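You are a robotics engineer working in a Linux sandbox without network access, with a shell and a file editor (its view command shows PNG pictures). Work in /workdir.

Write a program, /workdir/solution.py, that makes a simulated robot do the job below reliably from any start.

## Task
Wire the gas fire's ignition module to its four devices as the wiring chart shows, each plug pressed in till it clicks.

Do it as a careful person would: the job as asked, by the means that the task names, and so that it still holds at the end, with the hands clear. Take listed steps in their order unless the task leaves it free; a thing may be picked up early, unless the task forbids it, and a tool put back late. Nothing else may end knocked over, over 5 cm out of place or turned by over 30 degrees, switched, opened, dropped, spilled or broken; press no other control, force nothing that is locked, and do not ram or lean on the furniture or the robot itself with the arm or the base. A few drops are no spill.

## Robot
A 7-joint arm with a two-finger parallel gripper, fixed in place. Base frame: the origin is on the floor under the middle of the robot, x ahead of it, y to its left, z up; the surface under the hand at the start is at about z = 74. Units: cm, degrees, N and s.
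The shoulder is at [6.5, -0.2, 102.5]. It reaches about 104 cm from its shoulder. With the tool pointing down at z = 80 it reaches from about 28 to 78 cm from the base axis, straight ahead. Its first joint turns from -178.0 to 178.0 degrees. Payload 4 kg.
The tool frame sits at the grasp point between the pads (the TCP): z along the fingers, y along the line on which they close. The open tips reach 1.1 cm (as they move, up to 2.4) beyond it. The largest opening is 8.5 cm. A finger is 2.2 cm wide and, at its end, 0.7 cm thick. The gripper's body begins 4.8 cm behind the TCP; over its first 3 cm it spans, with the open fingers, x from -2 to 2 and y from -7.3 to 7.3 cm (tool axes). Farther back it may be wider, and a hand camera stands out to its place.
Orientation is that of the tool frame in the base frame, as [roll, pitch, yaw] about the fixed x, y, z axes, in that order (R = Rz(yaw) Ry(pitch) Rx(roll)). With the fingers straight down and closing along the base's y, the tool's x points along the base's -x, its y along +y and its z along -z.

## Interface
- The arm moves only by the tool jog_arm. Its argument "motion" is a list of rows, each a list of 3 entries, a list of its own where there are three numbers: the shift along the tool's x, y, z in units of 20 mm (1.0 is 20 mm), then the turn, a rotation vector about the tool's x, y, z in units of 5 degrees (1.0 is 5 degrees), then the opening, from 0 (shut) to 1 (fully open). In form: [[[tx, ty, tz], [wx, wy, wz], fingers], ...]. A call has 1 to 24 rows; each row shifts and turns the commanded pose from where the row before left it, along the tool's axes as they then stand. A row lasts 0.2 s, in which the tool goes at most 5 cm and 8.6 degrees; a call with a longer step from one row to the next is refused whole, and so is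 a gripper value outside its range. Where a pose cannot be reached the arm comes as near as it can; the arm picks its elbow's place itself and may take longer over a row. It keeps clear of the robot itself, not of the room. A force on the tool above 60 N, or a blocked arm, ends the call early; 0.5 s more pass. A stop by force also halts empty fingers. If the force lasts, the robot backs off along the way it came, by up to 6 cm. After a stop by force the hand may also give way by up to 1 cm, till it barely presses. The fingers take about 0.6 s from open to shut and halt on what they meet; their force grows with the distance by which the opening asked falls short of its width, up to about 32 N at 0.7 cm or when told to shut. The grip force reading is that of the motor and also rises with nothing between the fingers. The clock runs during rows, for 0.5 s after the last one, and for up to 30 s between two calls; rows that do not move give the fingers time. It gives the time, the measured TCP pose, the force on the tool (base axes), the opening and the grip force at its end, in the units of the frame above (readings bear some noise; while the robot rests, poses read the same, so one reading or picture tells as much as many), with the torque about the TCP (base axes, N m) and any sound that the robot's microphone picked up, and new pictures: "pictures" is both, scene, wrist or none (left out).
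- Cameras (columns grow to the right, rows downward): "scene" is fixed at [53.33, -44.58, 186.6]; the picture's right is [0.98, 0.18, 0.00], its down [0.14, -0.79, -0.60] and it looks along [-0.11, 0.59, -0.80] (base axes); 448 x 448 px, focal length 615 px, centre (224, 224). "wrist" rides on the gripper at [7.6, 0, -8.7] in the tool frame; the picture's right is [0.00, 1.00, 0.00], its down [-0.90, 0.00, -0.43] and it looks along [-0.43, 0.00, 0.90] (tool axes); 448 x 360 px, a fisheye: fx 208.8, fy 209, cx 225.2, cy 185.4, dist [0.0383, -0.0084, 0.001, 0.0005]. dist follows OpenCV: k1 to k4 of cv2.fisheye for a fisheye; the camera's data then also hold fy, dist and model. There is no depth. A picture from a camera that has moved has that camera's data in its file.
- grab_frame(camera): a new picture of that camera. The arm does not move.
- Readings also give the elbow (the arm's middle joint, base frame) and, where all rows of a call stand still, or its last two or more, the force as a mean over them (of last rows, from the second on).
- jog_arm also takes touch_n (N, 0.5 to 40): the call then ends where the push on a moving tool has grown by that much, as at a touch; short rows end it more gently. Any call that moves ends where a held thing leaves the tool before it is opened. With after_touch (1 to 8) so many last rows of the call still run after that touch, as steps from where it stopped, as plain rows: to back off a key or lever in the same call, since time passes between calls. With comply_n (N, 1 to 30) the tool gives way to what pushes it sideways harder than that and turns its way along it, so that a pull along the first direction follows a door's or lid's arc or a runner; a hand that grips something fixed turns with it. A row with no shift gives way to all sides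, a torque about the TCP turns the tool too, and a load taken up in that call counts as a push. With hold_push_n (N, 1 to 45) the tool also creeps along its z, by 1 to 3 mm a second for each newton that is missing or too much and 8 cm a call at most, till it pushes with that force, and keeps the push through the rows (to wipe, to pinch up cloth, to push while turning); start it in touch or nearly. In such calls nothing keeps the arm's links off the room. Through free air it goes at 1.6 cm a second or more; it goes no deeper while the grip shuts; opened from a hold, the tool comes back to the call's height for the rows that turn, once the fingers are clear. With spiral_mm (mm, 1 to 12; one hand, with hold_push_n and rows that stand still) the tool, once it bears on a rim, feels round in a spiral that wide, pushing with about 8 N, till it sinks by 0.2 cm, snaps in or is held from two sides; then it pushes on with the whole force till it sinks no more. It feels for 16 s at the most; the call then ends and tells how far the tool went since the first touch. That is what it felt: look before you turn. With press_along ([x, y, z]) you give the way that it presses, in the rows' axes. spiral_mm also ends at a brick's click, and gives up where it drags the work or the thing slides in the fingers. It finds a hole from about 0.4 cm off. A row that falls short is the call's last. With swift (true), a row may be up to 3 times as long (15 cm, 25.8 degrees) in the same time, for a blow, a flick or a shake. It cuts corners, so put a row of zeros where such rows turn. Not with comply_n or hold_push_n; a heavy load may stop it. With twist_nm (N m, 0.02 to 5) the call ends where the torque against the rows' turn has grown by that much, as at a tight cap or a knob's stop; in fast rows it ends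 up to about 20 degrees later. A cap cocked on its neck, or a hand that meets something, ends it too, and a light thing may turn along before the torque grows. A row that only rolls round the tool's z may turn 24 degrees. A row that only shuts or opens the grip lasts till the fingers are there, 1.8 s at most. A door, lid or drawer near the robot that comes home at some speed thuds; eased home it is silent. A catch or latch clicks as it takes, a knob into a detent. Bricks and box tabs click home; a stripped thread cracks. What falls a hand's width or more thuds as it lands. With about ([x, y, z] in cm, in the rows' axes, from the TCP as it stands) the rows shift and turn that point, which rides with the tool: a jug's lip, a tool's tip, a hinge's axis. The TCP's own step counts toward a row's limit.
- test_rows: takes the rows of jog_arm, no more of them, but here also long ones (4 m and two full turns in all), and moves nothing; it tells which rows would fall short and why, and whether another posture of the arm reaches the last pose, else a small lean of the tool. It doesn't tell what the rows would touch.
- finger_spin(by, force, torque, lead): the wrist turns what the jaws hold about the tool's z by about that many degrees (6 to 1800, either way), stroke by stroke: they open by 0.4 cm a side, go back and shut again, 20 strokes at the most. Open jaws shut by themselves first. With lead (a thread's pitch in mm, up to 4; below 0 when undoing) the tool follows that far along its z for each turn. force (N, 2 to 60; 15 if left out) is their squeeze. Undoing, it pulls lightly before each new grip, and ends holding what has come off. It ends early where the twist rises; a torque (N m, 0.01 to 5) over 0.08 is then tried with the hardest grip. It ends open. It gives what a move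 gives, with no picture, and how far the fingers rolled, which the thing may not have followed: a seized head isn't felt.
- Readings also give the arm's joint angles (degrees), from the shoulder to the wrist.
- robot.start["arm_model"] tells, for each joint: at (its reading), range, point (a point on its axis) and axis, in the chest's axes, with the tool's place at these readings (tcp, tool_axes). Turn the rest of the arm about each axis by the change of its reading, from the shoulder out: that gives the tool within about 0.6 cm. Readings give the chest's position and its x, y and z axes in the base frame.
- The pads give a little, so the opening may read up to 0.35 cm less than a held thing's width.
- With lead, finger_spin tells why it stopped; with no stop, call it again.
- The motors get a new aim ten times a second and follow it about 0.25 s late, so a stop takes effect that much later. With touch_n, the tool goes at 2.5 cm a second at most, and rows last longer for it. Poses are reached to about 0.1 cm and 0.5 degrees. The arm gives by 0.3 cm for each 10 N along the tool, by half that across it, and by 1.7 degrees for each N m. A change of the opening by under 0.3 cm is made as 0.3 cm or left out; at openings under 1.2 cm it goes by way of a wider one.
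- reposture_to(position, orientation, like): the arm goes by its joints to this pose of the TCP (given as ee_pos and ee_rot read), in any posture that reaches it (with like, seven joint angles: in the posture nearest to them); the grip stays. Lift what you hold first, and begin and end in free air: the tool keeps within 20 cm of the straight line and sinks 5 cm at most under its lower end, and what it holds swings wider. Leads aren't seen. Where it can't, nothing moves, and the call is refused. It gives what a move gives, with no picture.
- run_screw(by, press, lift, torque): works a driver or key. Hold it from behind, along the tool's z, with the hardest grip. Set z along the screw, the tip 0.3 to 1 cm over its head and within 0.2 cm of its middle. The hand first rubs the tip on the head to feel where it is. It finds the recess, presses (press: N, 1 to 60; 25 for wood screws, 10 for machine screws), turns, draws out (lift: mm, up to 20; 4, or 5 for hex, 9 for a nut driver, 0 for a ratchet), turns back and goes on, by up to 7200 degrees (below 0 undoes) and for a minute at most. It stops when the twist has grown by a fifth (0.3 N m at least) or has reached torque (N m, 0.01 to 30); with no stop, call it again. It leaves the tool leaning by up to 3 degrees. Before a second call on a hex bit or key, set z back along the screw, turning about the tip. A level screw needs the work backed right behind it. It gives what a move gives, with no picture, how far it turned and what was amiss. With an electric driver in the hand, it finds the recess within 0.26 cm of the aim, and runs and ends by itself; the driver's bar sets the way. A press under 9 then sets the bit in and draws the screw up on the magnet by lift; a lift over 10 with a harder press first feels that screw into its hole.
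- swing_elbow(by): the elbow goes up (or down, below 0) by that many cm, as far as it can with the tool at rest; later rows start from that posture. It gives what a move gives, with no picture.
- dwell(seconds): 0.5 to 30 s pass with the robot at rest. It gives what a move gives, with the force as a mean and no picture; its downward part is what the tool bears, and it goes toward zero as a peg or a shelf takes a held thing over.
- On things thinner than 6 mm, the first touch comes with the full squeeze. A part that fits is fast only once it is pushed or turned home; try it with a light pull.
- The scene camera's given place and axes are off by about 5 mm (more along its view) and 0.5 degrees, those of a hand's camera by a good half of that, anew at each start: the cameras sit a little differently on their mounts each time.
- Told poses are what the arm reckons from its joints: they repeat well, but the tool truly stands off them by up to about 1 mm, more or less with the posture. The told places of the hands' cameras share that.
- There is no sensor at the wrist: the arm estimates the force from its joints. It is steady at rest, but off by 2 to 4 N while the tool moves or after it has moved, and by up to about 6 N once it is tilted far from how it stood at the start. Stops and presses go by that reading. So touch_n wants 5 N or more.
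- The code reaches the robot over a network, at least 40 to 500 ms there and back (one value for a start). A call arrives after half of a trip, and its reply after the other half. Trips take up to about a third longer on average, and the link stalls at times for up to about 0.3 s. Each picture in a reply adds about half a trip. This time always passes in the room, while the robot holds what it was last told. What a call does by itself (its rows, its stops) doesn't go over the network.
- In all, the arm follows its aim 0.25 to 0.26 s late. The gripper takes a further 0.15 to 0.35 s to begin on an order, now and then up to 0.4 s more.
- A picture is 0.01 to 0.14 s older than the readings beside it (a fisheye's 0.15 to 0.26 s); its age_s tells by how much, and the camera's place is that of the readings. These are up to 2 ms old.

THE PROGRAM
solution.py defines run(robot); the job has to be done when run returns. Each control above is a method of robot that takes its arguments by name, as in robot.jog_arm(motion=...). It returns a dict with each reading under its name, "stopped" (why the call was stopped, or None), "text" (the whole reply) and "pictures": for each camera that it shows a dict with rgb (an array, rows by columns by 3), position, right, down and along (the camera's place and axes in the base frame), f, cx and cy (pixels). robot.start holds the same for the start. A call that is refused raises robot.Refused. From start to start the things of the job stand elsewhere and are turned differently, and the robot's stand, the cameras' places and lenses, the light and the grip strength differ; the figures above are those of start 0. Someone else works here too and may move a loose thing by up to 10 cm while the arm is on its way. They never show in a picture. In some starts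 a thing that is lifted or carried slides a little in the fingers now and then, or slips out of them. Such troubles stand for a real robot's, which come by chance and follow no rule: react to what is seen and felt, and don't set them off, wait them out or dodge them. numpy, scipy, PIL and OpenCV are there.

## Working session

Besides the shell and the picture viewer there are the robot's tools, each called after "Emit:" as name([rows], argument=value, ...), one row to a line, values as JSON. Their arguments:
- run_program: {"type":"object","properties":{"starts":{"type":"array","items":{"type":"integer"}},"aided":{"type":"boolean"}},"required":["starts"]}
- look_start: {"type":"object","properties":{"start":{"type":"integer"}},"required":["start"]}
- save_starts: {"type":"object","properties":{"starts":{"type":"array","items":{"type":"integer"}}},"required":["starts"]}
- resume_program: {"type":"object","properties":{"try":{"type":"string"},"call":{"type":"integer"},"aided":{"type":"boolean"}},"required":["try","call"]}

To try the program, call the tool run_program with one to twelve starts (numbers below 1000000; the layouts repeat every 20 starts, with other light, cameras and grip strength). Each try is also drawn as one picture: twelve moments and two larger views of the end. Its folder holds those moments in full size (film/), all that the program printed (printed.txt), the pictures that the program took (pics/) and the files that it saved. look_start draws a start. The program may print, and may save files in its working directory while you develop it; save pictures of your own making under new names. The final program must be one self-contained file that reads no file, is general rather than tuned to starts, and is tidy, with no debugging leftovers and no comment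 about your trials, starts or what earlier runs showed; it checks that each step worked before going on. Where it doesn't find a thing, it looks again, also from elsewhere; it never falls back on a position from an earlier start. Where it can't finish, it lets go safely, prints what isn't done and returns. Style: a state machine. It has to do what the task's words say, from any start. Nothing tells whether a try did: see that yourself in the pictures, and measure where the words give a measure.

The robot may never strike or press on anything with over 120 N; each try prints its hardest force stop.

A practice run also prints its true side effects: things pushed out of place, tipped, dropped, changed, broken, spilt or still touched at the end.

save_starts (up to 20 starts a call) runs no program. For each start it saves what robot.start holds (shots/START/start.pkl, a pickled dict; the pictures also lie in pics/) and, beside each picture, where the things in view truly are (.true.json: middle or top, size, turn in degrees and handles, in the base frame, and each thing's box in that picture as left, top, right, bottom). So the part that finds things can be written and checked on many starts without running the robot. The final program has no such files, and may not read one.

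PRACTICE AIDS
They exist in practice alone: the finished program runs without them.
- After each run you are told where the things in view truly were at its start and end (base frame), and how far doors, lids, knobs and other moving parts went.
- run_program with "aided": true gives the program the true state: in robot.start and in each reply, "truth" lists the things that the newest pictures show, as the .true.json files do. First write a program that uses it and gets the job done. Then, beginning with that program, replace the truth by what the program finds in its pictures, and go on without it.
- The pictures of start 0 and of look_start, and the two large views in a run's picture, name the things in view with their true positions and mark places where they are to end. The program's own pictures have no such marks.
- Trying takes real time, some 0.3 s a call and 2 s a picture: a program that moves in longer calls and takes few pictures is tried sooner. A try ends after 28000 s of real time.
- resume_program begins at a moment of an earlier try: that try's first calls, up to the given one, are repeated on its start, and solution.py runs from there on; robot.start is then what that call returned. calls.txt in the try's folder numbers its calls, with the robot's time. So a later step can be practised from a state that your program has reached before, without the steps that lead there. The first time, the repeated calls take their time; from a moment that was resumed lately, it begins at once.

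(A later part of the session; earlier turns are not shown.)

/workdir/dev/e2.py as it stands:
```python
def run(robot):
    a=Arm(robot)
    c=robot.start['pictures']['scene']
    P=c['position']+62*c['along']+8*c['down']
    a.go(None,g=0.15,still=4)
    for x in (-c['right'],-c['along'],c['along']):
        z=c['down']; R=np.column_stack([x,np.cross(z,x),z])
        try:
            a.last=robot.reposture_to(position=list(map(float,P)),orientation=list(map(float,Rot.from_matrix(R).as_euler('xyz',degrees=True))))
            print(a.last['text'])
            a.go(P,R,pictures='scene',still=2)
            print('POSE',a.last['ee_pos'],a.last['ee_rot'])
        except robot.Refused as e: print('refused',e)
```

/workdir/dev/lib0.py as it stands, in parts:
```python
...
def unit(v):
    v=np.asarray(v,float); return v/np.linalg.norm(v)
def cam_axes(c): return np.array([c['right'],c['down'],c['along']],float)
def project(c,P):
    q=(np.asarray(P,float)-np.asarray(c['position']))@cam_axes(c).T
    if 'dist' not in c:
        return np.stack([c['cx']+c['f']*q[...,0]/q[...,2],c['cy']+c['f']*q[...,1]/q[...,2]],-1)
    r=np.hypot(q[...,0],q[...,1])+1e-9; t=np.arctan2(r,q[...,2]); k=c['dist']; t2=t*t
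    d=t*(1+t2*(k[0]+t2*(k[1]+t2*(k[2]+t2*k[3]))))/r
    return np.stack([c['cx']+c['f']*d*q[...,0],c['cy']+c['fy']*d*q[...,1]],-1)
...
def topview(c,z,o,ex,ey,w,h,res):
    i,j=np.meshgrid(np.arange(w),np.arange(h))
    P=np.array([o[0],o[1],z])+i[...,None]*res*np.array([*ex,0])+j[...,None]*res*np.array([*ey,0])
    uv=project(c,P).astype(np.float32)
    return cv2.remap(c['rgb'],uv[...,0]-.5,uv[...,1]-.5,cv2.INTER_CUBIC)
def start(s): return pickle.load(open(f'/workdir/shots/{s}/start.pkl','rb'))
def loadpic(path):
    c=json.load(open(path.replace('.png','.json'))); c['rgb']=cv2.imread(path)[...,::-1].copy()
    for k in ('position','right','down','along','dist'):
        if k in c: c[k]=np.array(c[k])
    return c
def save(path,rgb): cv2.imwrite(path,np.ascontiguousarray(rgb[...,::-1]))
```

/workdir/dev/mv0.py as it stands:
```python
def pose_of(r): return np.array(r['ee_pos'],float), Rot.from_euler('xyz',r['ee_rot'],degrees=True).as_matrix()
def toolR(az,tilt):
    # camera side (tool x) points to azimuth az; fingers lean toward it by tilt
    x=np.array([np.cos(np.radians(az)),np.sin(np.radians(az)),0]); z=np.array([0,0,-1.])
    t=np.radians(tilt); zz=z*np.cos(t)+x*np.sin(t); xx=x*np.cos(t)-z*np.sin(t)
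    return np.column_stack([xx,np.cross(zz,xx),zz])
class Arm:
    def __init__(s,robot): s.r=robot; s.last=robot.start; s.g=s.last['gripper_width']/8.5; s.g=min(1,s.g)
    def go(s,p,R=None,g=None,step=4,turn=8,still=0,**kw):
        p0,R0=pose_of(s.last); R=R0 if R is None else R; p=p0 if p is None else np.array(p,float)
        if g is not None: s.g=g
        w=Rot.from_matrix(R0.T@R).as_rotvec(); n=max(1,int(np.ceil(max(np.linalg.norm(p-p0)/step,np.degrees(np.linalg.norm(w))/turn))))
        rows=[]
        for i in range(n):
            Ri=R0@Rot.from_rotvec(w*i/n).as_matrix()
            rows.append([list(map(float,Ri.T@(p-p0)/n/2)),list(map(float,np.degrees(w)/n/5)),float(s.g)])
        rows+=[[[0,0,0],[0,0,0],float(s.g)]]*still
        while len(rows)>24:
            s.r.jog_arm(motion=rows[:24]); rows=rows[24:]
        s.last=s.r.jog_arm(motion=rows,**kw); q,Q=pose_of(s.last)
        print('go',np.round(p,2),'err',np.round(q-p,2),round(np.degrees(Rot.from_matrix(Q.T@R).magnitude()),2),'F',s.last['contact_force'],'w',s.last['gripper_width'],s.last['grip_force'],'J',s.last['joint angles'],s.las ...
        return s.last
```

View /workdir/v/a.png

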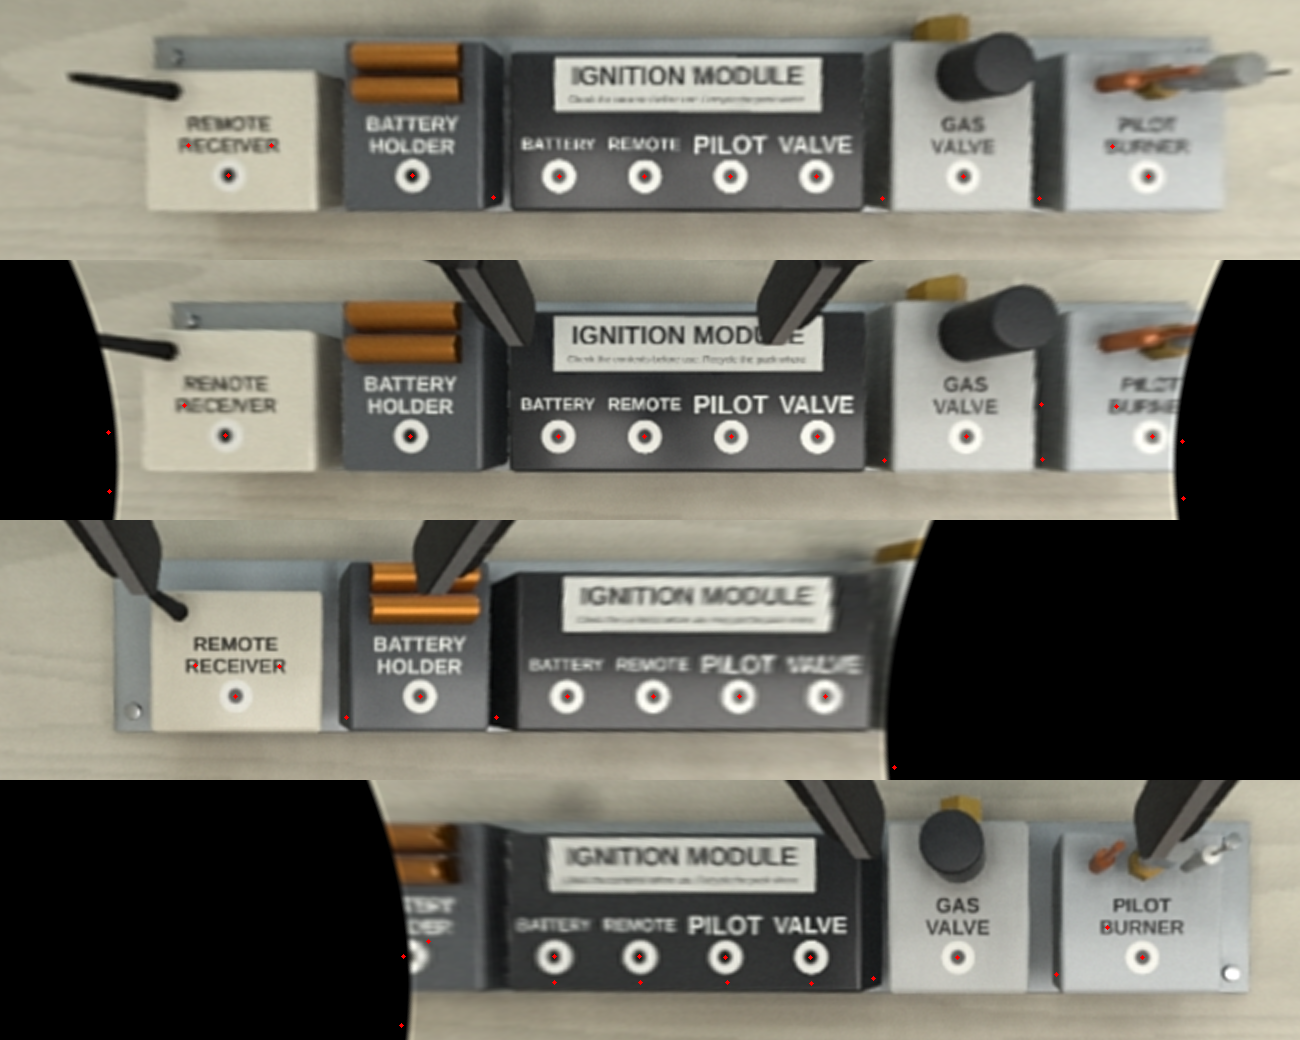

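```bash
cd /workdir; cat > dev/t.py <<'EOF'
import sys,glob,time; sys.path.insert(0,'dev')
from lib0 import *
OFF=np.array([22.5,13.5,6.3,2.1,-2.1,-6.3,-13.5,-22.5])
def ringscore(g,res):
    g=cv2.GaussianBlur(g,(0,0),.1/res); h,w=g.shape
    def sh(r,a): return cv2.warpAffine(g,np.float32([[1,0,r/res*np.cos(a)],[0,1,r/res*np.sin(a)]]),(w,h))
    A=np.arange(8)*np.pi/4
    ring=np.array([sh(.6,a) for a in A])
    return np.clip(ring.min(0)-g,0,50)
out={}
for s in range(20):
    t0=time.time()
    c=start(s)['pictures']['scene']; res=.15
    im=topview(c,77.45,(-5,-60),(1,0),(0,1),600,850,res); sc=ringscore(im.min(2).astype(np.float32),res)
    sc=cv2.dilate(sc,np.ones((3,3)))
    best=(0,)
    for a in np.radians(np.arange(-80,81,.7)):
        v=np.array([-np.sin(a),np.cos(a)])
        tot=sum(cv2.warpAffine(sc,np.float32([[1,0,-o*v[0]/res],[0,1,-o*v[1]/res]]),(600,850),flags=cv2.INTER_NEAREST) for o in OFF)
        _,m,_,loc=cv2.minMaxLoc(tot)
        if m>best[0]: best=(m,-5+loc[0]*res,-60+loc[1]*res,np.degrees(a))
    a=np.radians(best[3]); u=np.array([np.cos(a),np.sin(a)]); v=np.array([-u[1],u[0]]); o=np.array(best[1:3])
    t=json.load(open(f'shots/{s}/pics/000_scene.true.json'))['things']
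    pl=np.array([x['centre'][:2] for x in t if 'plug' in x['name']])
    print(s,np.round(best,1),'sh in board frame',np.round([(np.array([6,0])-o)@u,(np.array([6,0])-o)@v],1),'plug u',np.round([((pl-o)@u).min(),((pl-o)@u).max()],1),'v',np.round([((pl-o)@v).min(),((pl-o)@v).max()],1),'rmax',np.round(np.hypot(pl[:,0]-6,pl[:,1]).max(),1))
    out[s]=best[1:]
pickle.dump(out,open('dev/boards.pkl','wb'))
ims=[]
for s in range(20):
    x,y,a=out[s]; a=np.radians(a); u=np.array([np.cos(a),np.sin(a)]); v=np.array([-u[1],u[0]]); o=np.array([x,y])
    im=topview(start(s)['pictures']['scene'],74,o+55*u+55*v,-v,-u,367,233,.3)
    for uu in range(-10,51,10):
        for vv in range(-50,51,10): cv2.circle(im,(int((55-vv)/.3),int((55-uu)/.3)),1,(255,0,255),-1)
    cv2.putText(im,str(s),(5,15),0,.5,(255,0,0)); ims.append(im)
save('v/a.png',np.vstack([np.hstack(ims[i*5:i*5+5]) for i in range(4)]))
EOF
python3 dev/t.py
```

```text
0 [400.   32.8  18.5  44.6] sh in board frame [-32.    5.7] plug u [12.1 16.9] v [-30.5  36.3] rmax 60.9
1 [400.   39.6  18.1  44.6] sh in board frame [-36.6  10.6] plug u [14.5 22.2] v [-30.8  33. ] rmax 69.0
2 [400.   31.4 -10.1  -0.9] sh in board frame [-25.6   9.6] plug u [15.3 20.4] v [-21.3  31.1] rmax 53.4
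3 [400.   31.2 -24.2  -0.9] sh in board frame [-25.5  23.8] plug u [12.2 29.9] v [-20.8  32.6] rmax 71.1
4 [400.   32.8  18.5  43.9] sh in board frame [-32.1   5.3] plug u [17.1 23.6] v [-30.1  22.2] rmax 66.0
5 [400.   31.8  -9.8  -0.9] sh in board frame [-25.9   9.3] plug u [12.2 23.8] v [-35.5  28.3] rmax 58.8
6 [400.   30.8 -16.1  -0.9] sh in board frame [-25.1  15.7] plug u [15.9 21.6] v [-32.5  34.1] rmax 65.0
7 [400.   31.8 -19.8  -0.9] sh in board frame [-26.1  19.4] plug u [12.9 22.1] v [-31.7  31. ] rmax 64.6
8 [400.   48.8  17.1  45.3] sh in board frame [-42.3  18.4] plug u [12.1 27.6] v [-22.9  26.2] rmax 81.2
9 [400.   33.2  26.   43.9] sh in board frame [-37.6   0.2] plug u [11.5 20.5] v [-33.1  23.6] rmax 59.4
10 [400.   31.4  -5.9  -0.9] sh in board frame [-25.5   5.4] plug u [ 9.4 27.3] v [-26.8  36.6] rmax 57.6
11 [350.   33.2  23.7  45.3] sh in board frame [-36.    2.7] plug u [15.4 30.2] v [-19.3  30.4] rmax 69.4
12 [ 4.00e+02  3.22e+01 -1.01e+01 -2.00e-01] sh in board frame [-26.2  10. ] plug u [ 5.4 20.8] v [-35.6  38.6] rmax 55.5
13 [400.   38.2  12.6  45.3] sh in board frame [-31.6  14. ] plug u [13.5 20.1] v [-37.2  27.6] rmax 72.1
14 [325.9  47.   20.   44.6] sh in board frame [-43.2  14.6] plug u [13.3 24.1] v [-31.7  32.5] rmax 81.7
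15 [400.   31.2 -15.3  -0.9] sh in board frame [-25.4  14.9] plug u [12.2 26.6] v [-20.5  32.6] rmax 62.2
16 [400.   45.8  22.3  45.3] sh in board frame [-43.9  12.6] plug u [11.8 21.3] v [-19.9  32.3] rmax 66.3
17 [400.   32.2  -4.4  -0.9] sh in board frame [-26.3   3.9] plug u [12.1 21.2] v [-28.5  31.9] rmax 55.1
18 [400.   35.9  22.6  44.6] sh in board frame [-37.2   4.9] plug u [13.8 19.5] v [-36.6  19.7] rmax 66.2
19 [400.   36.6  22.6  43.9] sh in board frame [-37.7   4.9] plug u [12.  24.6] v [-30.8  32.7] rmax 65.6
```

View /workdir/v/a.png

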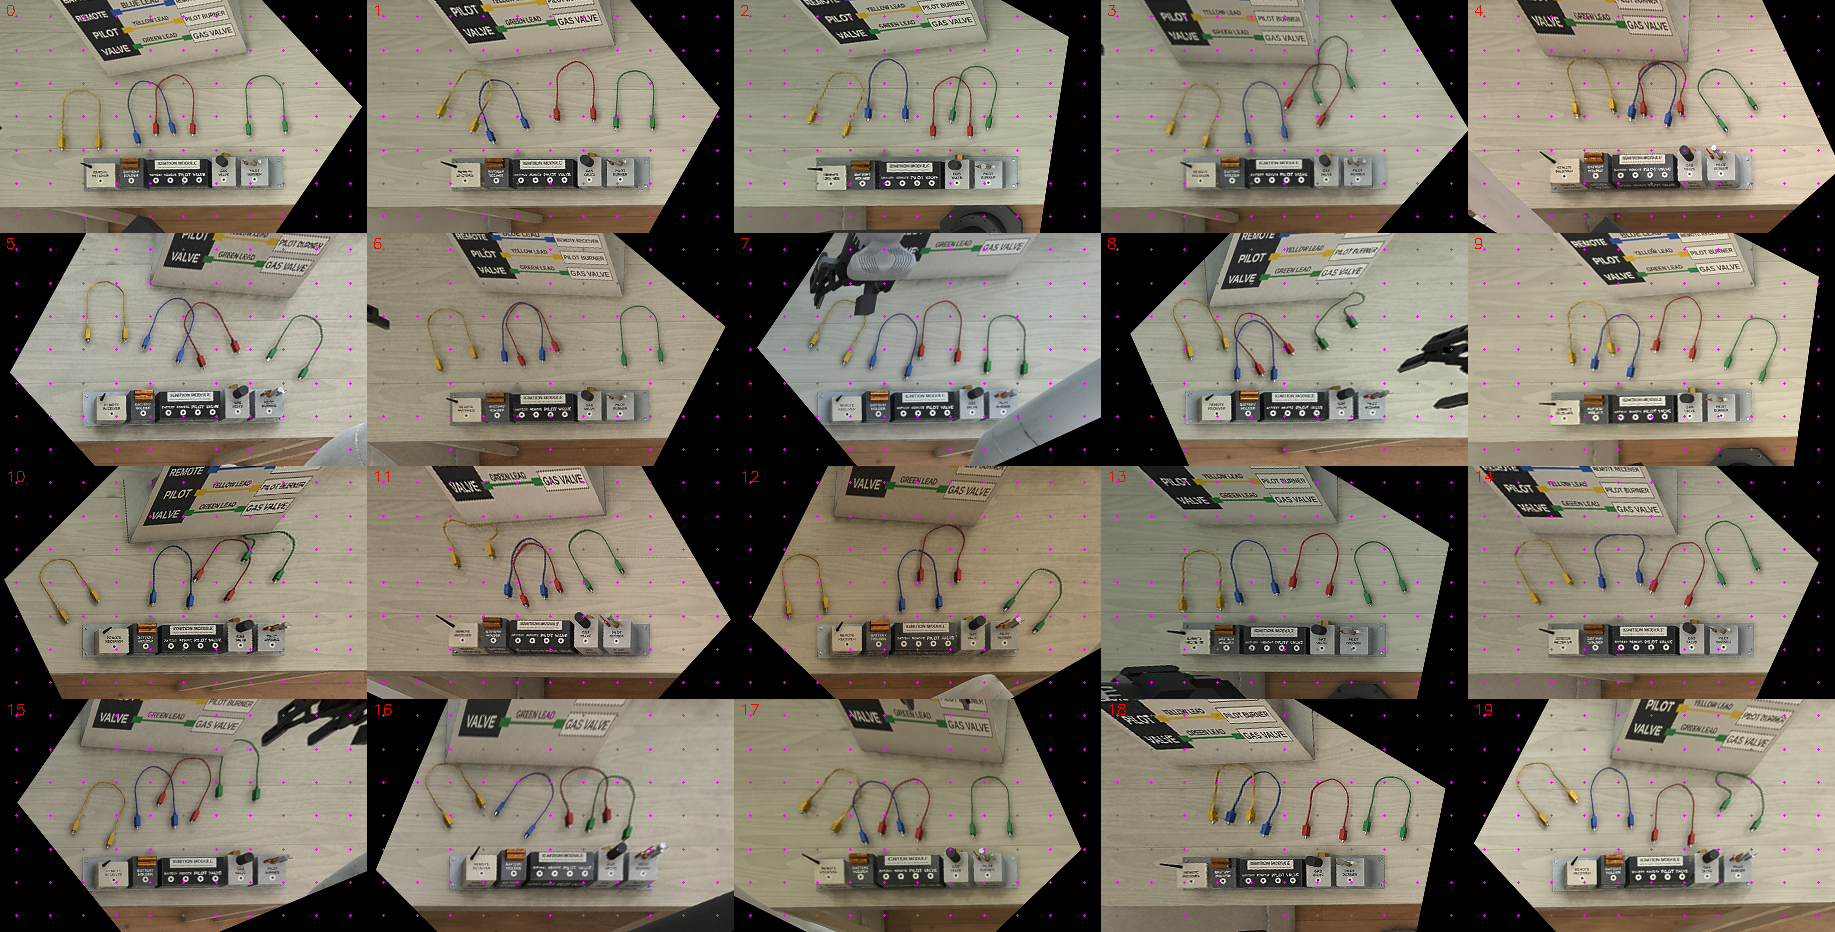

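```bash
cd /workdir; cat > dev/t.py <<'EOF'
import sys,glob,time; sys.path.insert(0,'dev')
from lib0 import *
exec(open('dev/mv0.py').read())
B=pickle.load(open('dev/boards.pkl','rb'))
S=np.array([6,0,102.48]); L1,L2,L3=42.08,31.43,30.96
def margin(p,R):
    W=p-L3*R[:,2]; d=np.linalg.norm(W-S)
    c=(d*d-L1*L1-L2*L2)/(2*L1*L2)
    if abs(c)>1: return -99
    q4=np.degrees(np.arccos(c)); n=(W-S)/d; a=(L1*L1-L2*L2+d*d)/(2*d); h=np.sqrt(L1*L1-a*a)
    up=unit(np.array([0,0,1])-n*n[2]); sd=np.cross(n,up); best=-99
    for ps in np.radians(np.arange(-40,41,10)):
        E=S+a*n+h*(up*np.cos(ps)+sd*np.sin(ps)); q6=np.degrees(np.arccos(unit(W-E)@R[:,2]))
        best=max(best,min(145-q4,q4-15,117-q6))
    return best
def ch(m): return '#' if m>10 else '+' if m>3 else '.'
AZ=range(0,360,15)
print('wrist lean azimuth rel. u (0=back, 90=left, 180=front, 270=right); insertion tilt 32')
for s in (2,3,17,0,13,9,8,14,16):
    x,y,a=B[s]; ar=np.radians(a); u=np.array([np.cos(ar),np.sin(ar),0]); v=np.array([-u[1],u[0],0]); o=np.array([x,y,0])
    L=[]
    for off in (22.5,6.3,-6.3,-22.5):
        L.append(''.join(ch(min(margin(o+off*v+[0,0,z],toolR(a+az,-32)) for z in (80.5,88))) for az in AZ))
    print('%2d'%s,' '.join(L))
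print('grasp, tilt 58 at u=18')
for s in (2,3,17,0,13,9,8,14,16):
    x,y,a=B[s]; ar=np.radians(a); u=np.array([np.cos(ar),np.sin(ar),0]); v=np.array([-u[1],u[0],0]); o=np.array([x,y,0])
    L=[]
    for off in (20,5,-5,-20):
        L.append(''.join(ch(min(margin(o+18*u+off*v+[0,0,z],toolR(a+az+180,58)) for z in (76,82))) for az in AZ))
    print('%2d'%s,' '.join(L))
print('vertical reach',[(r,round(margin(np.array([6+r,0,76.5]),toolR(0,0)))) for r in range(60,80,2)])
EOF
python3 dev/t.py
```

```text
wrist lean azimuth rel. u (0=back, 90=left, 180=front, 270=right); insertion tilt 32
 2 #########+........+##### ######+..........+###### ######........+######### #######+..+#############
 3 #######+.........+###### ######........+######### ######+....+############ ###################+++##
17 ##########+.......+##### #######+.........+###### ######+........+######## ######+.....+###########
 0 ###########+.....+###### ########+.......+####### #######+......+######### ########++++############
13 #########+.......+###### #######+.......+######## #######+.....+########## ########################
 9 #############+++######## ##########+....+######## #########+....+######### #########+++############
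 8 ###########++++######### ##########+++########### ######################## +#################+.....
14 ############+++######### ##########+++########### ######################## +##################.....
16 ############++########## ###########++########### ######################## +##################+....
grasp, tilt 58 at u=18
 2 ....#######....+#######. ..+######+....+######+.. ..#######....+######+... ..#######+++######+.....
 3 ..+######+....+#######.. ..#######....#######.... ..#######+++######+..... ...#############........
17 .....#######...+#######. ...#######+....#######.. ..+######+....#######... ..#######+..#######.....
 0 .....#######+++#######.. ....#######..+#######... ...#######+.+#######.... ...###############......
13 ....+######+..+######+.. ...#######+..+######+... ...#######++#######..... ...##############.......
 9 .......##############... .....###############+... ....+###############.... ....##############......
 8 ......#############+.... .....#############...... .....############....... .....###########........
14 ......##############.... .....##############..... .....#############...... .....###########........
16 ......##############.... .....##############..... .....#############...... .....###########........
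vertical reach [(60, 56), (62, 50), (64, 44), (66, 37), (68, 29), (70, 20), (72, 7), (74, -99), (76, -99), (78, -99)]
```

```bash
cd /workdir; cat > dev/t.py <<'EOF'
import sys,glob; sys.path.insert(0,'dev')
from lib0 import *
ims=[]
for fn,ctr,yaw in (('009',[52.1,4.1],-91),('009',[47.1,10.5],-112),('007',[52.1,4.1],-91),('002',[46.7,-15.1],-90)):
  c=loadpic(f'runs/003_start2/pics/{fn}_wrist.png')
  A=cam_axes(c); c['position']=c['position']+np.array([0.013,0.492,-0.122])@A
  c['right'],c['down'],c['along']=Rot.from_rotvec(np.radians([0.094,-0.233,-0.06])).as_matrix()@A
  a=np.array([np.sin(np.radians(yaw)),-np.cos(np.radians(yaw))]); b=np.array([a[1],-a[0]])
  row=[]
  for z in (74.65,75.3):
    im=topview(c,z,np.array(ctr)-4*a-1.5*b,a,b,560,210,1/70)
    for k in range(-4,5): cv2.line(im,((k+4)*70,0),((k+4)*70,25),(255,0,255)); cv2.putText(im,str(k),((k+4)*70+2,20),0,.5,(255,0,0))
    row.append(im)
  ims.append(np.hstack(row)); print(c['position'])
save('v/a.png',np.vstack(ims))
EOF
python3 dev/t.py
```

```text
[46.1576073  3.9314272 89.0098889]
[46.1576073  3.9314272 89.0098889]
[46.2687909  4.0814768 91.0065834]
[32.4127295 -8.0259038 98.1368412]
```

View /workdir/v/a.png

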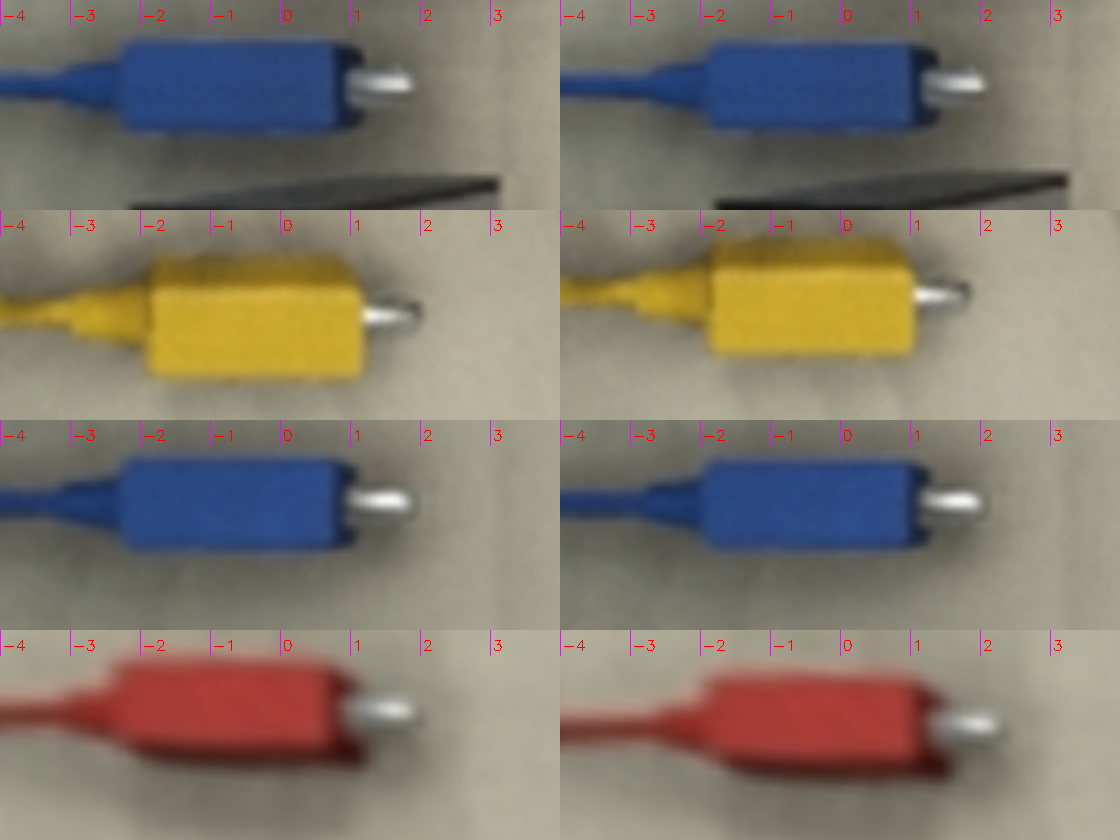

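```bash
cd /workdir; cat >> dev/mv0.py <<'EOF'
def hv(az): return np.array([np.cos(np.radians(az)),np.sin(np.radians(az)),0])
def plugs(r,col): return [t for t in r['truth'] if t['name']==col+' plug']
def show(r,col): print('   truth',[(t['centre'],t.get('yaw'),t.get('tilt')) for t in plugs(r,col)])
UP=np.array([0,0,1.])
def rot_about(a,deg): return Rot.from_rotvec(unit(a)*np.radians(deg)).as_matrix()
EOF
cat > dev/e3.py <<'EOF'
from scipy.optimize import least_squares
def run(robot):
    a=Arm(robot); col='blue'
    a.last=robot.reposture_to(position=[42,5,92],orientation=list(map(float,Rot.from_matrix(toolR(90,0)).as_euler('xyz',degrees=True))),like=[0,30,0,100,0,50,0])
    a.go([34,5,88],toolR(90,0),pictures='wrist',still=2)
    a.go([30,5,88],toolR(30,-10),pictures='wrist',still=2)
    a.go([36,-5,88],toolR(150,10),pictures='wrist',still=2)
    a.go([36,-10,88],toolR(90,10),pictures='wrist',still=2)
    t=plugs(robot.start,col)[0]; c=np.array(t['centre']); az=(t['yaw']-90)%360
    a.go(c+UP*8,toolR(az,0),g=.35)
    a.go(c+UP*2.0-hv(az)*.2,g=.35,pictures='wrist',still=2)
    r=a.go(None,g=0,still=5,pictures='wrist'); show(r,col)
    a.go(c+UP*3.5)
    q=np.array([48,9,74.65])
    r=a.go(q+UP*3.5,toolR(90,0),pictures='both',still=2); show(r,col)
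    r=a.go(q+UP*2.05,step=1,still=2)
    r=a.go(None,g=.35,still=4,pictures='both'); show(r,col)
    r=a.go(q+UP*8,pictures='both',still=2); show(r,col)
    t=min(plugs(r,col),key=lambda t:np.linalg.norm(t['centre']-q)); c=np.array(t['centre']); az=(t['yaw']-90)%360; c[2]=74
    R=toolR(az,57)
    A=c+hv(az)*(1.5-1.5)+UP*.15; p=A-2.4*R[:,2]+1.1*R[:,0]
    a.go(p+UP*5,R,pictures='both',still=2)
    a.go(p,step=1.5,pictures='both',still=2)
    r=a.go(None,g=0,still=5,pictures='both'); show(r,col)
    r=a.go(p+UP*5,pictures='wrist',still=2); show(r,col)
    R2=toolR(az,-33)
    r=a.go([42,11,86],R2,pictures='both',still=2); show(r,col)
    r=a.go([31.7,13.5,84],R2,pictures='both',still=2); show(r,col)
EOF
cat dev/lib0.py dev/mv0.py dev/e3.py > solution.py
```

```text
(no output)
```

Emit:
run_program(starts=[2], aided=true)

```text
start 2: the program ran to its end; ended at 45 s after 19 calls; force stops 0; side effects: none; picture: runs/005_start2/film.png
truly, at the start (base frame, cm): red lead middle [56.8, -20.7, 74.3]; red plug middle [46.7, -15.1, 74.6], turned -90.0 degrees; red plug middle [46.6, -26.1, 74.6], turned -90.0 degrees; blue lead middle [62.2, -1.6, 74.3]; blue plug middle [52.1, 4.1, 74.6], turned -91.0 degrees; blue plug middle [51.9, -6.9, 74.6], turned -91.0 degrees; yellow lead middle [58.6, 11.8, 74.3]; yellow plug middle [51.2, 20.7, 74.6], turned -112.0 degrees; yellow plug middle [47.1, 10.5, 74.6], turned -112.0 degrees; green lead middle [60.1, -28.3, 74.4]; green plug middle [51.3, -20.9, 74.6], turned -102.0 degrees; green plug middle [49.1, -31.6, 74.6], turned -102.0 degrees
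truly, at the end (base frame, cm): red lead middle [56.8, -20.7, 74.3]; red plug middle [46.7, -15.1, 74.6], turned -90.0 degrees; red plug middle [46.6, -26.1, 74.6], turned -90.0 degrees; blue lead middle [59.3, 0.7, 74.4]; blue plug middle [47.2, 7.5, 74.6], turned -108.0 degrees; blue plug middle [51.8, -7.0, 74.6], turned -90.0 degrees; yellow lead middle [58.5, 11.8, 74.3]; yellow plug middle [51.2, 20.7, 74.6], turned -112.0 degrees; yellow plug middle [46.8, 10.4, 74.6], turned -110.0 degrees; green lead middle [60.1, -28.3, 74.4]; green plug middle [51.3, -20.9, 74.6], turned -102.0 degrees; green plug middle [49.1, -31.6, 74.6], turned -102.0 degrees
, -0.1, -0.3] w 2.96 0.0 J [-30.4, 53.9, -62.6, 99.2, 53.9, 62.6, 128.6] None
go [52.3  4.1 76.6] err [-0.04 -0.05 -0.07] 0.17 F [0.4, -0.2, -1.4] w 2.96 0.0 J [-28.5, 59.5, -57.8, 101.2, 60.7, 56.6, 124.2] None
go [52.26  4.05 76.53] err [0.   0.   0.01] 0.0 F [0.4, -0.1, -1.4] w 1.27 36.8 J [-28.5, 59.5, -57.8, 101.2, 60.7, 56.6, 124.2] None
   truth [([52.1, 4.1, 74.7], -91.0, 90), ([51.9, -6.9, 74.6], -91.0, 90)]
go [52.1  4.1 78.1] err [ 0.03 -0.07  0.06] 0.0 F [-0.1, -0.1, -0.7] w 1.27 37.0 J [-29.1, 57.9, -59.1, 101.1, 58.9, 58.0, 125.2] None
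go [48.    9.   78.15] err [0.02 0.02 0.01] 0.24 F [0.2, 0.2, -1.5] w 1.33 36.8 J [-13.5, 45.4, -38.8, 108.4, 42.4, 41.4, 39.8] None
   truth [([48.0, 9.1, 76.3], -179.0, 90), ([51.9, -7.0, 74.6], -95.0, 90)]
go [48.   9.  76.7] err [0.1  0.02 1.13] 0.24 F [-3.7, -2.2, 25.1] w 1.33 36.6 J [-13.3, 45.7, -38.4, 108.5, 42.8, 40.7, 39.7] None
go [48.1   9.02 77.83] err [ 0.01 -0.02  0.  ] 0.0 F [1.0, -0.3, -1.6] w 3.0 0.3 J [-13.4, 45.6, -38.4, 108.5, 42.8, 40.7, 39.7] None
   truth [([48.1, 8.8, 75.8], -140.0, 99), ([51.9, -7.0, 74.6], -95.0, 90)]
go [48.    9.   82.65] err [-0.15  0.   -1.14] 0.0 F [1.3, 0.3, -1.3] w 3.0 0.3 J [-15.6, 41.8, -42.0, 107.6, 38.8, 45.4, 42.8] None
   truth [([47.8, 9.0, 79.1], -138.0, 99), ([51.9, -7.0, 74.6], -95.0, 90)]
go [48.75  7.95 81.38] err [ 0.03 -0.02 -0.04] 0.52 F [0.1, -1.0, -0.4] w 3.0 0.1 J [-35.8, 84.1, -67.1, 66.2, 20.5, 92.1, 113.0] None
go [48.75  7.95 76.38] err [0.02 0.   1.02] 0.97 F [-1.5, -2.6, 21.7] w 3.04 2.5 J [-34.8, 88.4, -66.1, 63.9, 22.9, 91.7, 114.7] None
go [48.77  7.95 77.4 ] err [0.47 0.2  0.09] 1.76 F [7.1, 0.7, 21.7] w 0.0 26.5 J [-35.2, 88.4, -66.7, 64.1, 23.0, 90.8, 115.7] None
   truth [([47.2, 7.5, 74.6], -108.0, 90), ([51.8, -7.0, 74.6], -90.0, 90)]
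go [48.75  7.95 81.38] err [-0.46 -0.12 -1.17] 1.25 F [1.4, -0.4, 0.2] w 0.0 29.9 J [-36.3, 85.1, -67.1, 67.4, 21.6, 91.0, 113.3] stopped in row 3: the held thing left the tool; the commanded pose is now the measured one
   truth [([47.2, 7.5, 74.6], -108.0, 90), ([51.8, -7.0, 74.6], -90.0, 90)]
go [42. 11. 86.] err [-0.01  0.03 -0.03] 0.22 F [-0.6, 0.7, -1.0] w 0.0 29.6 J [13.3, 35.1, -41.9, 123.7, 68.0, 62.4, 29.0] None
   truth [([47.2, 7.5, 74.6], -108.0, 90), ([51.8, -7.0, 74.6], -90.0, 90)]
go [31.7 13.5 84. ] err [ 0.03 -0.05  0.06] 0.1 F [0.2, 0.8, -0.8] w 0.0 29.8 J [28.5, 36.2, -44.3, 132.3, 63.2, 63.4, 9.5] None
   truth [([47.2, 7.5, 74.6], -108.0, 90), ([51.8, -7.0, 74.6], -90.0, 90)]
```

```bash
cd /workdir; cat > dev/sheet.py <<'EOF'
import sys,glob,cv2,numpy as np,os
run=glob.glob(f'/workdir/runs/{int(sys.argv[1]):03d}_*')[0]
names=sys.argv[2].split(','); cols=int(sys.argv[3]) if len(sys.argv)>3 else 4; sc=float(sys.argv[4]) if len(sys.argv)>4 else 1
ims=[]
for n in names:
    f=f'{run}/pics/{int(n[1:]):03d}_{"wrist" if n[0]=="w" else "scene"}.png'
    im=cv2.imread(f); im=im[60:420] if n[0]=='s' else im
    im=cv2.resize(im,None,fx=sc,fy=sc,interpolation=cv2.INTER_CUBIC); cv2.putText(im,n,(4,16),0,.5,(255,0,255)); ims.append(im)
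while len(ims)%cols: ims.append(ims[0]*0)
cv2.imwrite('/workdir/v/a.png',np.vstack([np.hstack(ims[i:i+cols]) for i in range(0,len(ims),cols)]))
EOF
ls runs/005_start2/pics/*.png | xargs -n1 basename | tr '\n' ' '; python3 dev/sheet.py 5 w7,w8,w10,s10,w12,w13,s13,s14 4
```

```text
000_scene.png 000_wrist.png 002_wrist.png 004_wrist.png 005_wrist.png 007_wrist.png 010_wrist.png 011_wrist.png 013_scene.png 013_wrist.png 015_scene.png 015_wrist.png 016_scene.png 016_wrist.png 017_scene.png 017_wrist.png 018_scene.png 018_wrist.png 019_scene.png 019_wrist.png 020_wrist.png 021_scene.png 021_wrist.png 022_scene.png 022_wrist.png [ WARN:0@0.011] global loadsave.cpp:275 findDecoder imread_('/workdir/runs/005_start2/pics/008_wrist.png'): can't open/read file: check file path/integrity
Traceback (most recent call last):
  File "/workdir/dev/sheet.py", line 8, in <module>
    im=cv2.resize(im,None,fx=sc,fy=sc,interpolation=cv2.INTER_CUBIC); cv2.putText(im,n,(4,16),0,.5,(255,0,255)); ims.append(im)
cv2.error: OpenCV(4.12.0) /io/opencv/modules/imgproc/src/resize.cpp:4208: error: (-215:Assertion failed) !ssize.empty() in function 'resize'
```

View /workdir/v/a.png

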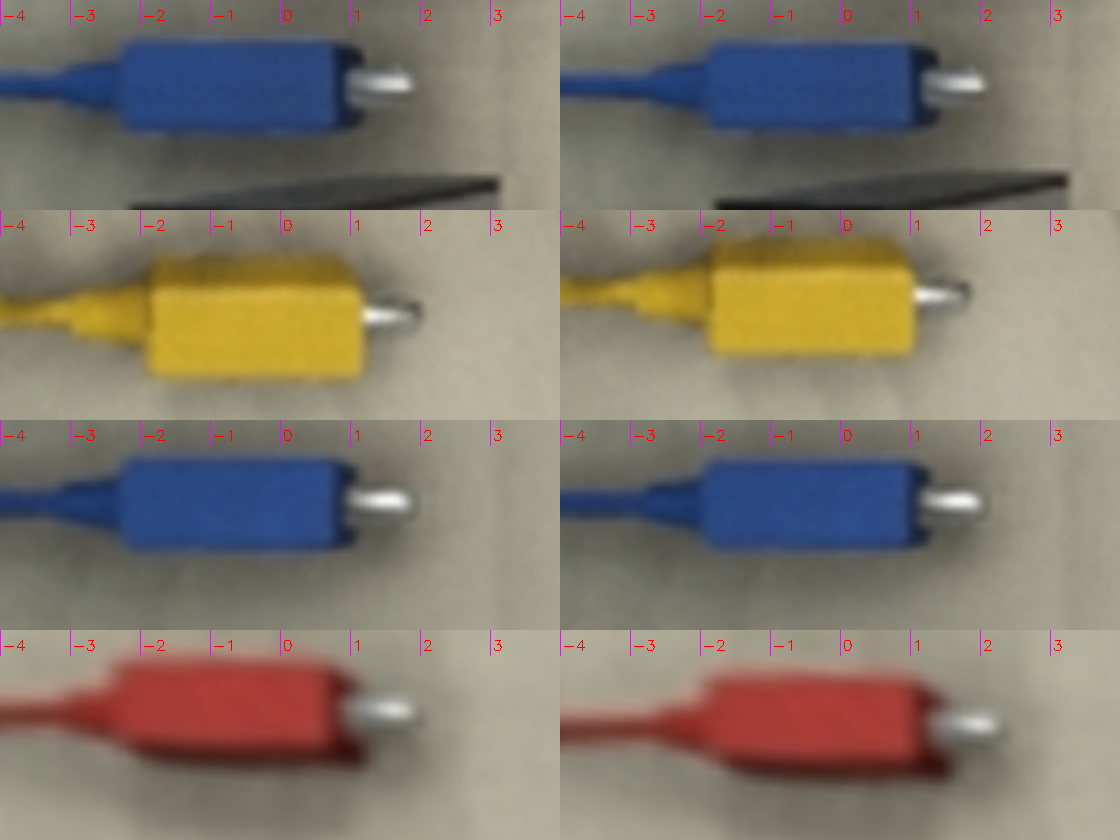

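```bash
cd /workdir; python3 dev/sheet.py 5 w11,w13,w15,w16,s13,s15,s16,s18 4
```

```text
(no output)
```

View /workdir/v/a.png

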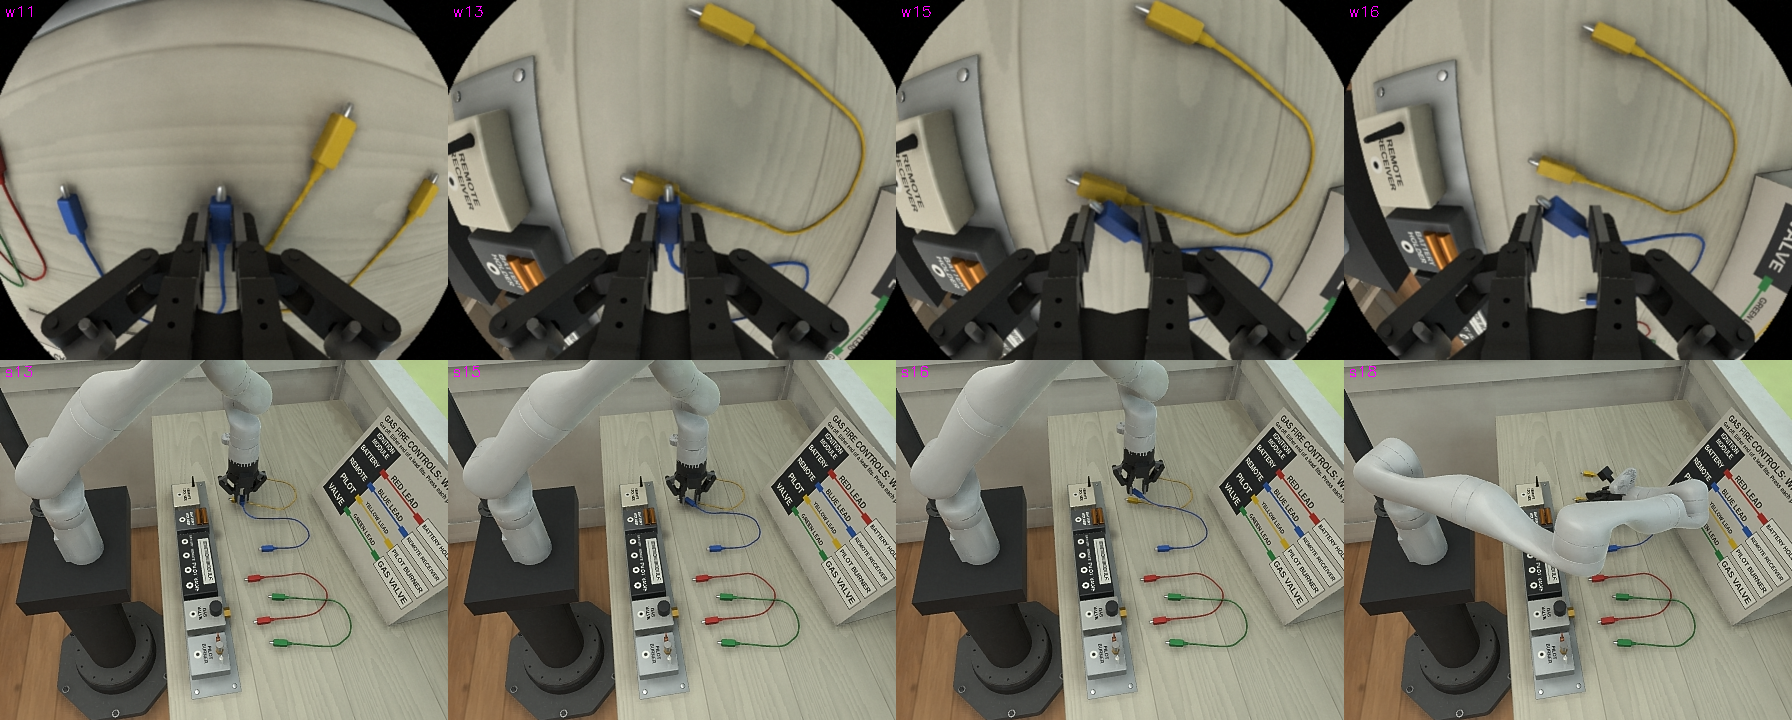

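```bash
cd /workdir; cat > dev/t.py <<'EOF'
import sys,glob; sys.path.insert(0,'dev')
from lib0 import *
from scipy.optimize import least_squares
f=[f'runs/003_start2/pics/00{k}_wrist.png' for k in (1,2,3,5,6)]+[f'runs/005_start2/pics/00{k}_wrist.png' for k in (2,4,5,7)]
cs=[loadpic(x) for x in f]
res=.04
def kern(res,a=.36,b=.48,c=.8):
    n=int(c/res)+2; r=np.hypot(*np.mgrid[-n:n+1,-n:n+1])*res
    ring=np.clip((r-b)/res+.5,0,1)*np.clip((c-r)/res+.5,0,1); core=np.clip((a-r)/res+.5,0,1)
    return (ring/ring.sum()-core/core.sum()).astype(np.float32)
OFF=np.array([22.5,13.5,6.3,2.1,-2.1,-6.3,-13.5,-22.5])
obs=[];ims=[]
for n,c in enumerate(cs):
  row=[]
  for k,o in enumerate(OFF):
    ctr=np.array([31.7,-10.2+o]); N=81
    im=topview(c,77.5,ctr-40*res,(1,0),(0,1),N,N,res); g=im.mean(2).astype(np.float32)
    s=cv2.filter2D(g,-1,kern(res))[20:61,20:61]; _,m,_,(i,j)=cv2.minMaxLoc(s)
    P=np.array([*ctr,77.5]); d=unit(P-c['position'])
    if m>45 and 0<i<40 and 0<j<40 and g.min()>8 and d[2]<-.55:
        di=(s[j,i+1]-s[j,i-1])/(2*(2*s[j,i]-s[j,i+1]-s[j,i-1])); dj=(s[j+1,i]-s[j-1,i])/(2*(2*s[j,i]-s[j+1,i]-s[j-1,i]))
        P[:2]+=(np.array([i+di,j+dj])-20)*res; obs.append((n,k,project(c,P))); cv2.circle(im,(i+20,j+20),1,(255,0,0),-1)
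    row.append(im)
  ims.append(np.vstack(row))
save('v/a.png',np.hstack(ims))
def fun(x):
    S=x[6:30].reshape(-1,3); D=x[30:].reshape(-1,3); r=[]
    for n,k,uv in obs:
        c=cs[n]; A=cam_axes(c); c2=dict(c); c2['position']=c['position']+x[:3]@A+D[n]; A2=Rot.from_rotvec(x[3:6]).as_matrix()@A
        c2['right'],c2['down'],c2['along']=A2
        r+=list((project(c2,S[k])-uv)/.12)
    return np.r_[r,x[:3]/.3,x[3:6]/.006,D.ravel()/.03]
x=least_squares(fun,np.r_[np.zeros(6),np.array([[31.7,-10.2+y,77.5] for y in OFF]).ravel(),np.zeros(3*len(cs))],loss='soft_l1')
print(np.round(x.x[:3],3),np.degrees(x.x[3:6])); S=x.x[6:30].reshape(-1,3); print(np.round(S,2), np.round(np.diff(S[:,1]),2)); r=x.fun[:2*len(obs)]*.12; print(len(obs),np.median(abs(r)),abs(r).max()); print(np.round(x.x[30:].reshape(-1,3),2))
print(np.round(np.sqrt(np.diag(np.linalg.inv(x.jac.T@x.jac)))[:9],3))
EOF
python3 dev/t.py
```

```text
[0.219 0.13  0.046] [-0.23983923 -0.11810308 -0.01888334]
[[ 31.31  12.45  77.42]
 [ 31.28   3.45  77.37]
 [ 31.27  -3.76  77.34]
 [ 31.26  -7.97  77.33]
 [ 31.26 -12.19  77.32]
 [ 31.25 -16.41  77.32]
 [ 31.25 -23.64  77.33]
 [ 31.24 -32.7   77.31]] [-9.   -7.21 -4.22 -4.22 -4.22 -7.23 -9.06]
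59 0.022025130704804496 0.21415877281650353
[[-0.    0.02  0.02]
 [-0.01 -0.02 -0.  ]
 [-0.02 -0.01 -0.01]
 [ 0.    0.01  0.01]
 [ 0.01  0.02  0.03]
 [-0.   -0.01 -0.  ]
 [-0.01  0.01 -0.05]
 [ 0.01 -0.02 -0.01]
 [ 0.01  0.    0.01]]
[0.027 0.034 0.088 0.001 0.001 0.001 0.027 0.024 0.09 ]
```

```bash
cd /workdir; python3 - <<'EOF'
s=open('dev/mv0.py').read()
s=s.replace("s.g=min(1,s.g)","s.g=min(1,s.g); s.sync()\n    def sync(s): s.p,s.R=pose_of(s.last)")
s=s.replace("p0,R0=pose_of(s.last); R=","p0,R0=s.p,s.R; R=")
s=s.replace("q,Q=pose_of(s.last)\n","q,Q=pose_of(s.last); s.p,s.R=p,R\n        if s.last['stopped']: s.sync()\n")
s=s.replace("'J',s.last['joint angles'],s.last['stopped'])","'J',np.round(s.last['joint angles']).astype(int),s.last['stopped'],[l for l in s.last['text'].split('\\n') if l.split(':')[0] not in KNOWN])")
s="KNOWN=['time','ee_pos','ee_rot','contact_force','mean force','torque','gripper_width','grip_force','joint angles','elbow','chest position','chest axes',\"joints allow a turn about the tool's z of\",'pictures']\n"+s
open('dev/mv0.py','w').write(s)
EOF
cat > dev/e3.py <<'EOF'
def run(robot):
    a=Arm(robot); col='yellow'
    a.last=robot.reposture_to(position=[48,20,88],orientation=list(map(float,Rot.from_matrix(toolR(150,0)).as_euler('xyz',degrees=True))),like=[0,30,0,100,0,50,100]); a.sync()
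    t=plugs(robot.start,col)[0]; c=np.array(t['centre']); az=(t['yaw']-90)%360
    a.go(c+UP*8,toolR(az,0),g=.35)
    a.go(c+UP*2.0+hv(az)*.3,g=.35,still=2)
    r=a.go(None,g=0,still=5); show(r,col)
    a.go(c+UP*3.5)
    a.go([47,23,77.5],toolR(90,0))
    q=np.array([47,30,74.65])
    r=a.go(q+UP*2.5,toolR(90,0),still=2); show(r,col)
    r=a.go(q+UP*2.0,step=1,still=2)
    r=a.go(None,g=.5,still=4,pictures='both'); show(r,col)
    r=a.go(q+UP*8,still=2); show(r,col)
    t=min(plugs(r,col),key=lambda t:np.linalg.norm(t['centre']-q)); c=np.array(t['centre']); az=(t['yaw']-90)%360; c[2]=74
    R=toolR(az,57)
    A=c+hv(az)*(1.5-1.5)+UP*.15; p=A-2.4*R[:,2]+1.1*R[:,0]
    a.go(p+UP*5,R,g=.35)
    a.go(p,step=1.5,pictures='both',still=2)
    r=a.go(None,g=0,still=5,pictures='wrist'); show(r,col)
    t=min(plugs(r,col),key=lambda t:np.linalg.norm(t['centre']-q)); c=np.array(t['centre']); pm,Rm=pose_of(r)
    tip=Rm.T@(c+2.5*hv(az)-pm); tip[1]=0; print('tip',tip)
    r=a.go(p+UP*7,still=2); show(r,col)
    R2=toolR(az,-33)
    r=a.go([42,15,86],R2,still=2,pictures='scene'); show(r,col)
    S=np.array([31.31,12.45,77.35])
    r=a.go(S+UP*3-R2@tip,R2,still=2); show(r,col)
    r=a.go(S+UP*1-R2@tip,R2,pictures='both',still=2); show(r,col)
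    for h in np.arange(.2,-1.9,-.2):
        r=a.go(S+UP*h-R2@tip,R2,still=2,pictures='wrist' if abs(h-.2)<.01 else 'none'); show(r,col)
        if r['contact_force'][2]>35: break
    r=a.go(None,still=2,pictures='wrist')
EOF
cat dev/lib0.py dev/mv0.py dev/e3.py > solution.py
```

```text
(no output)
```

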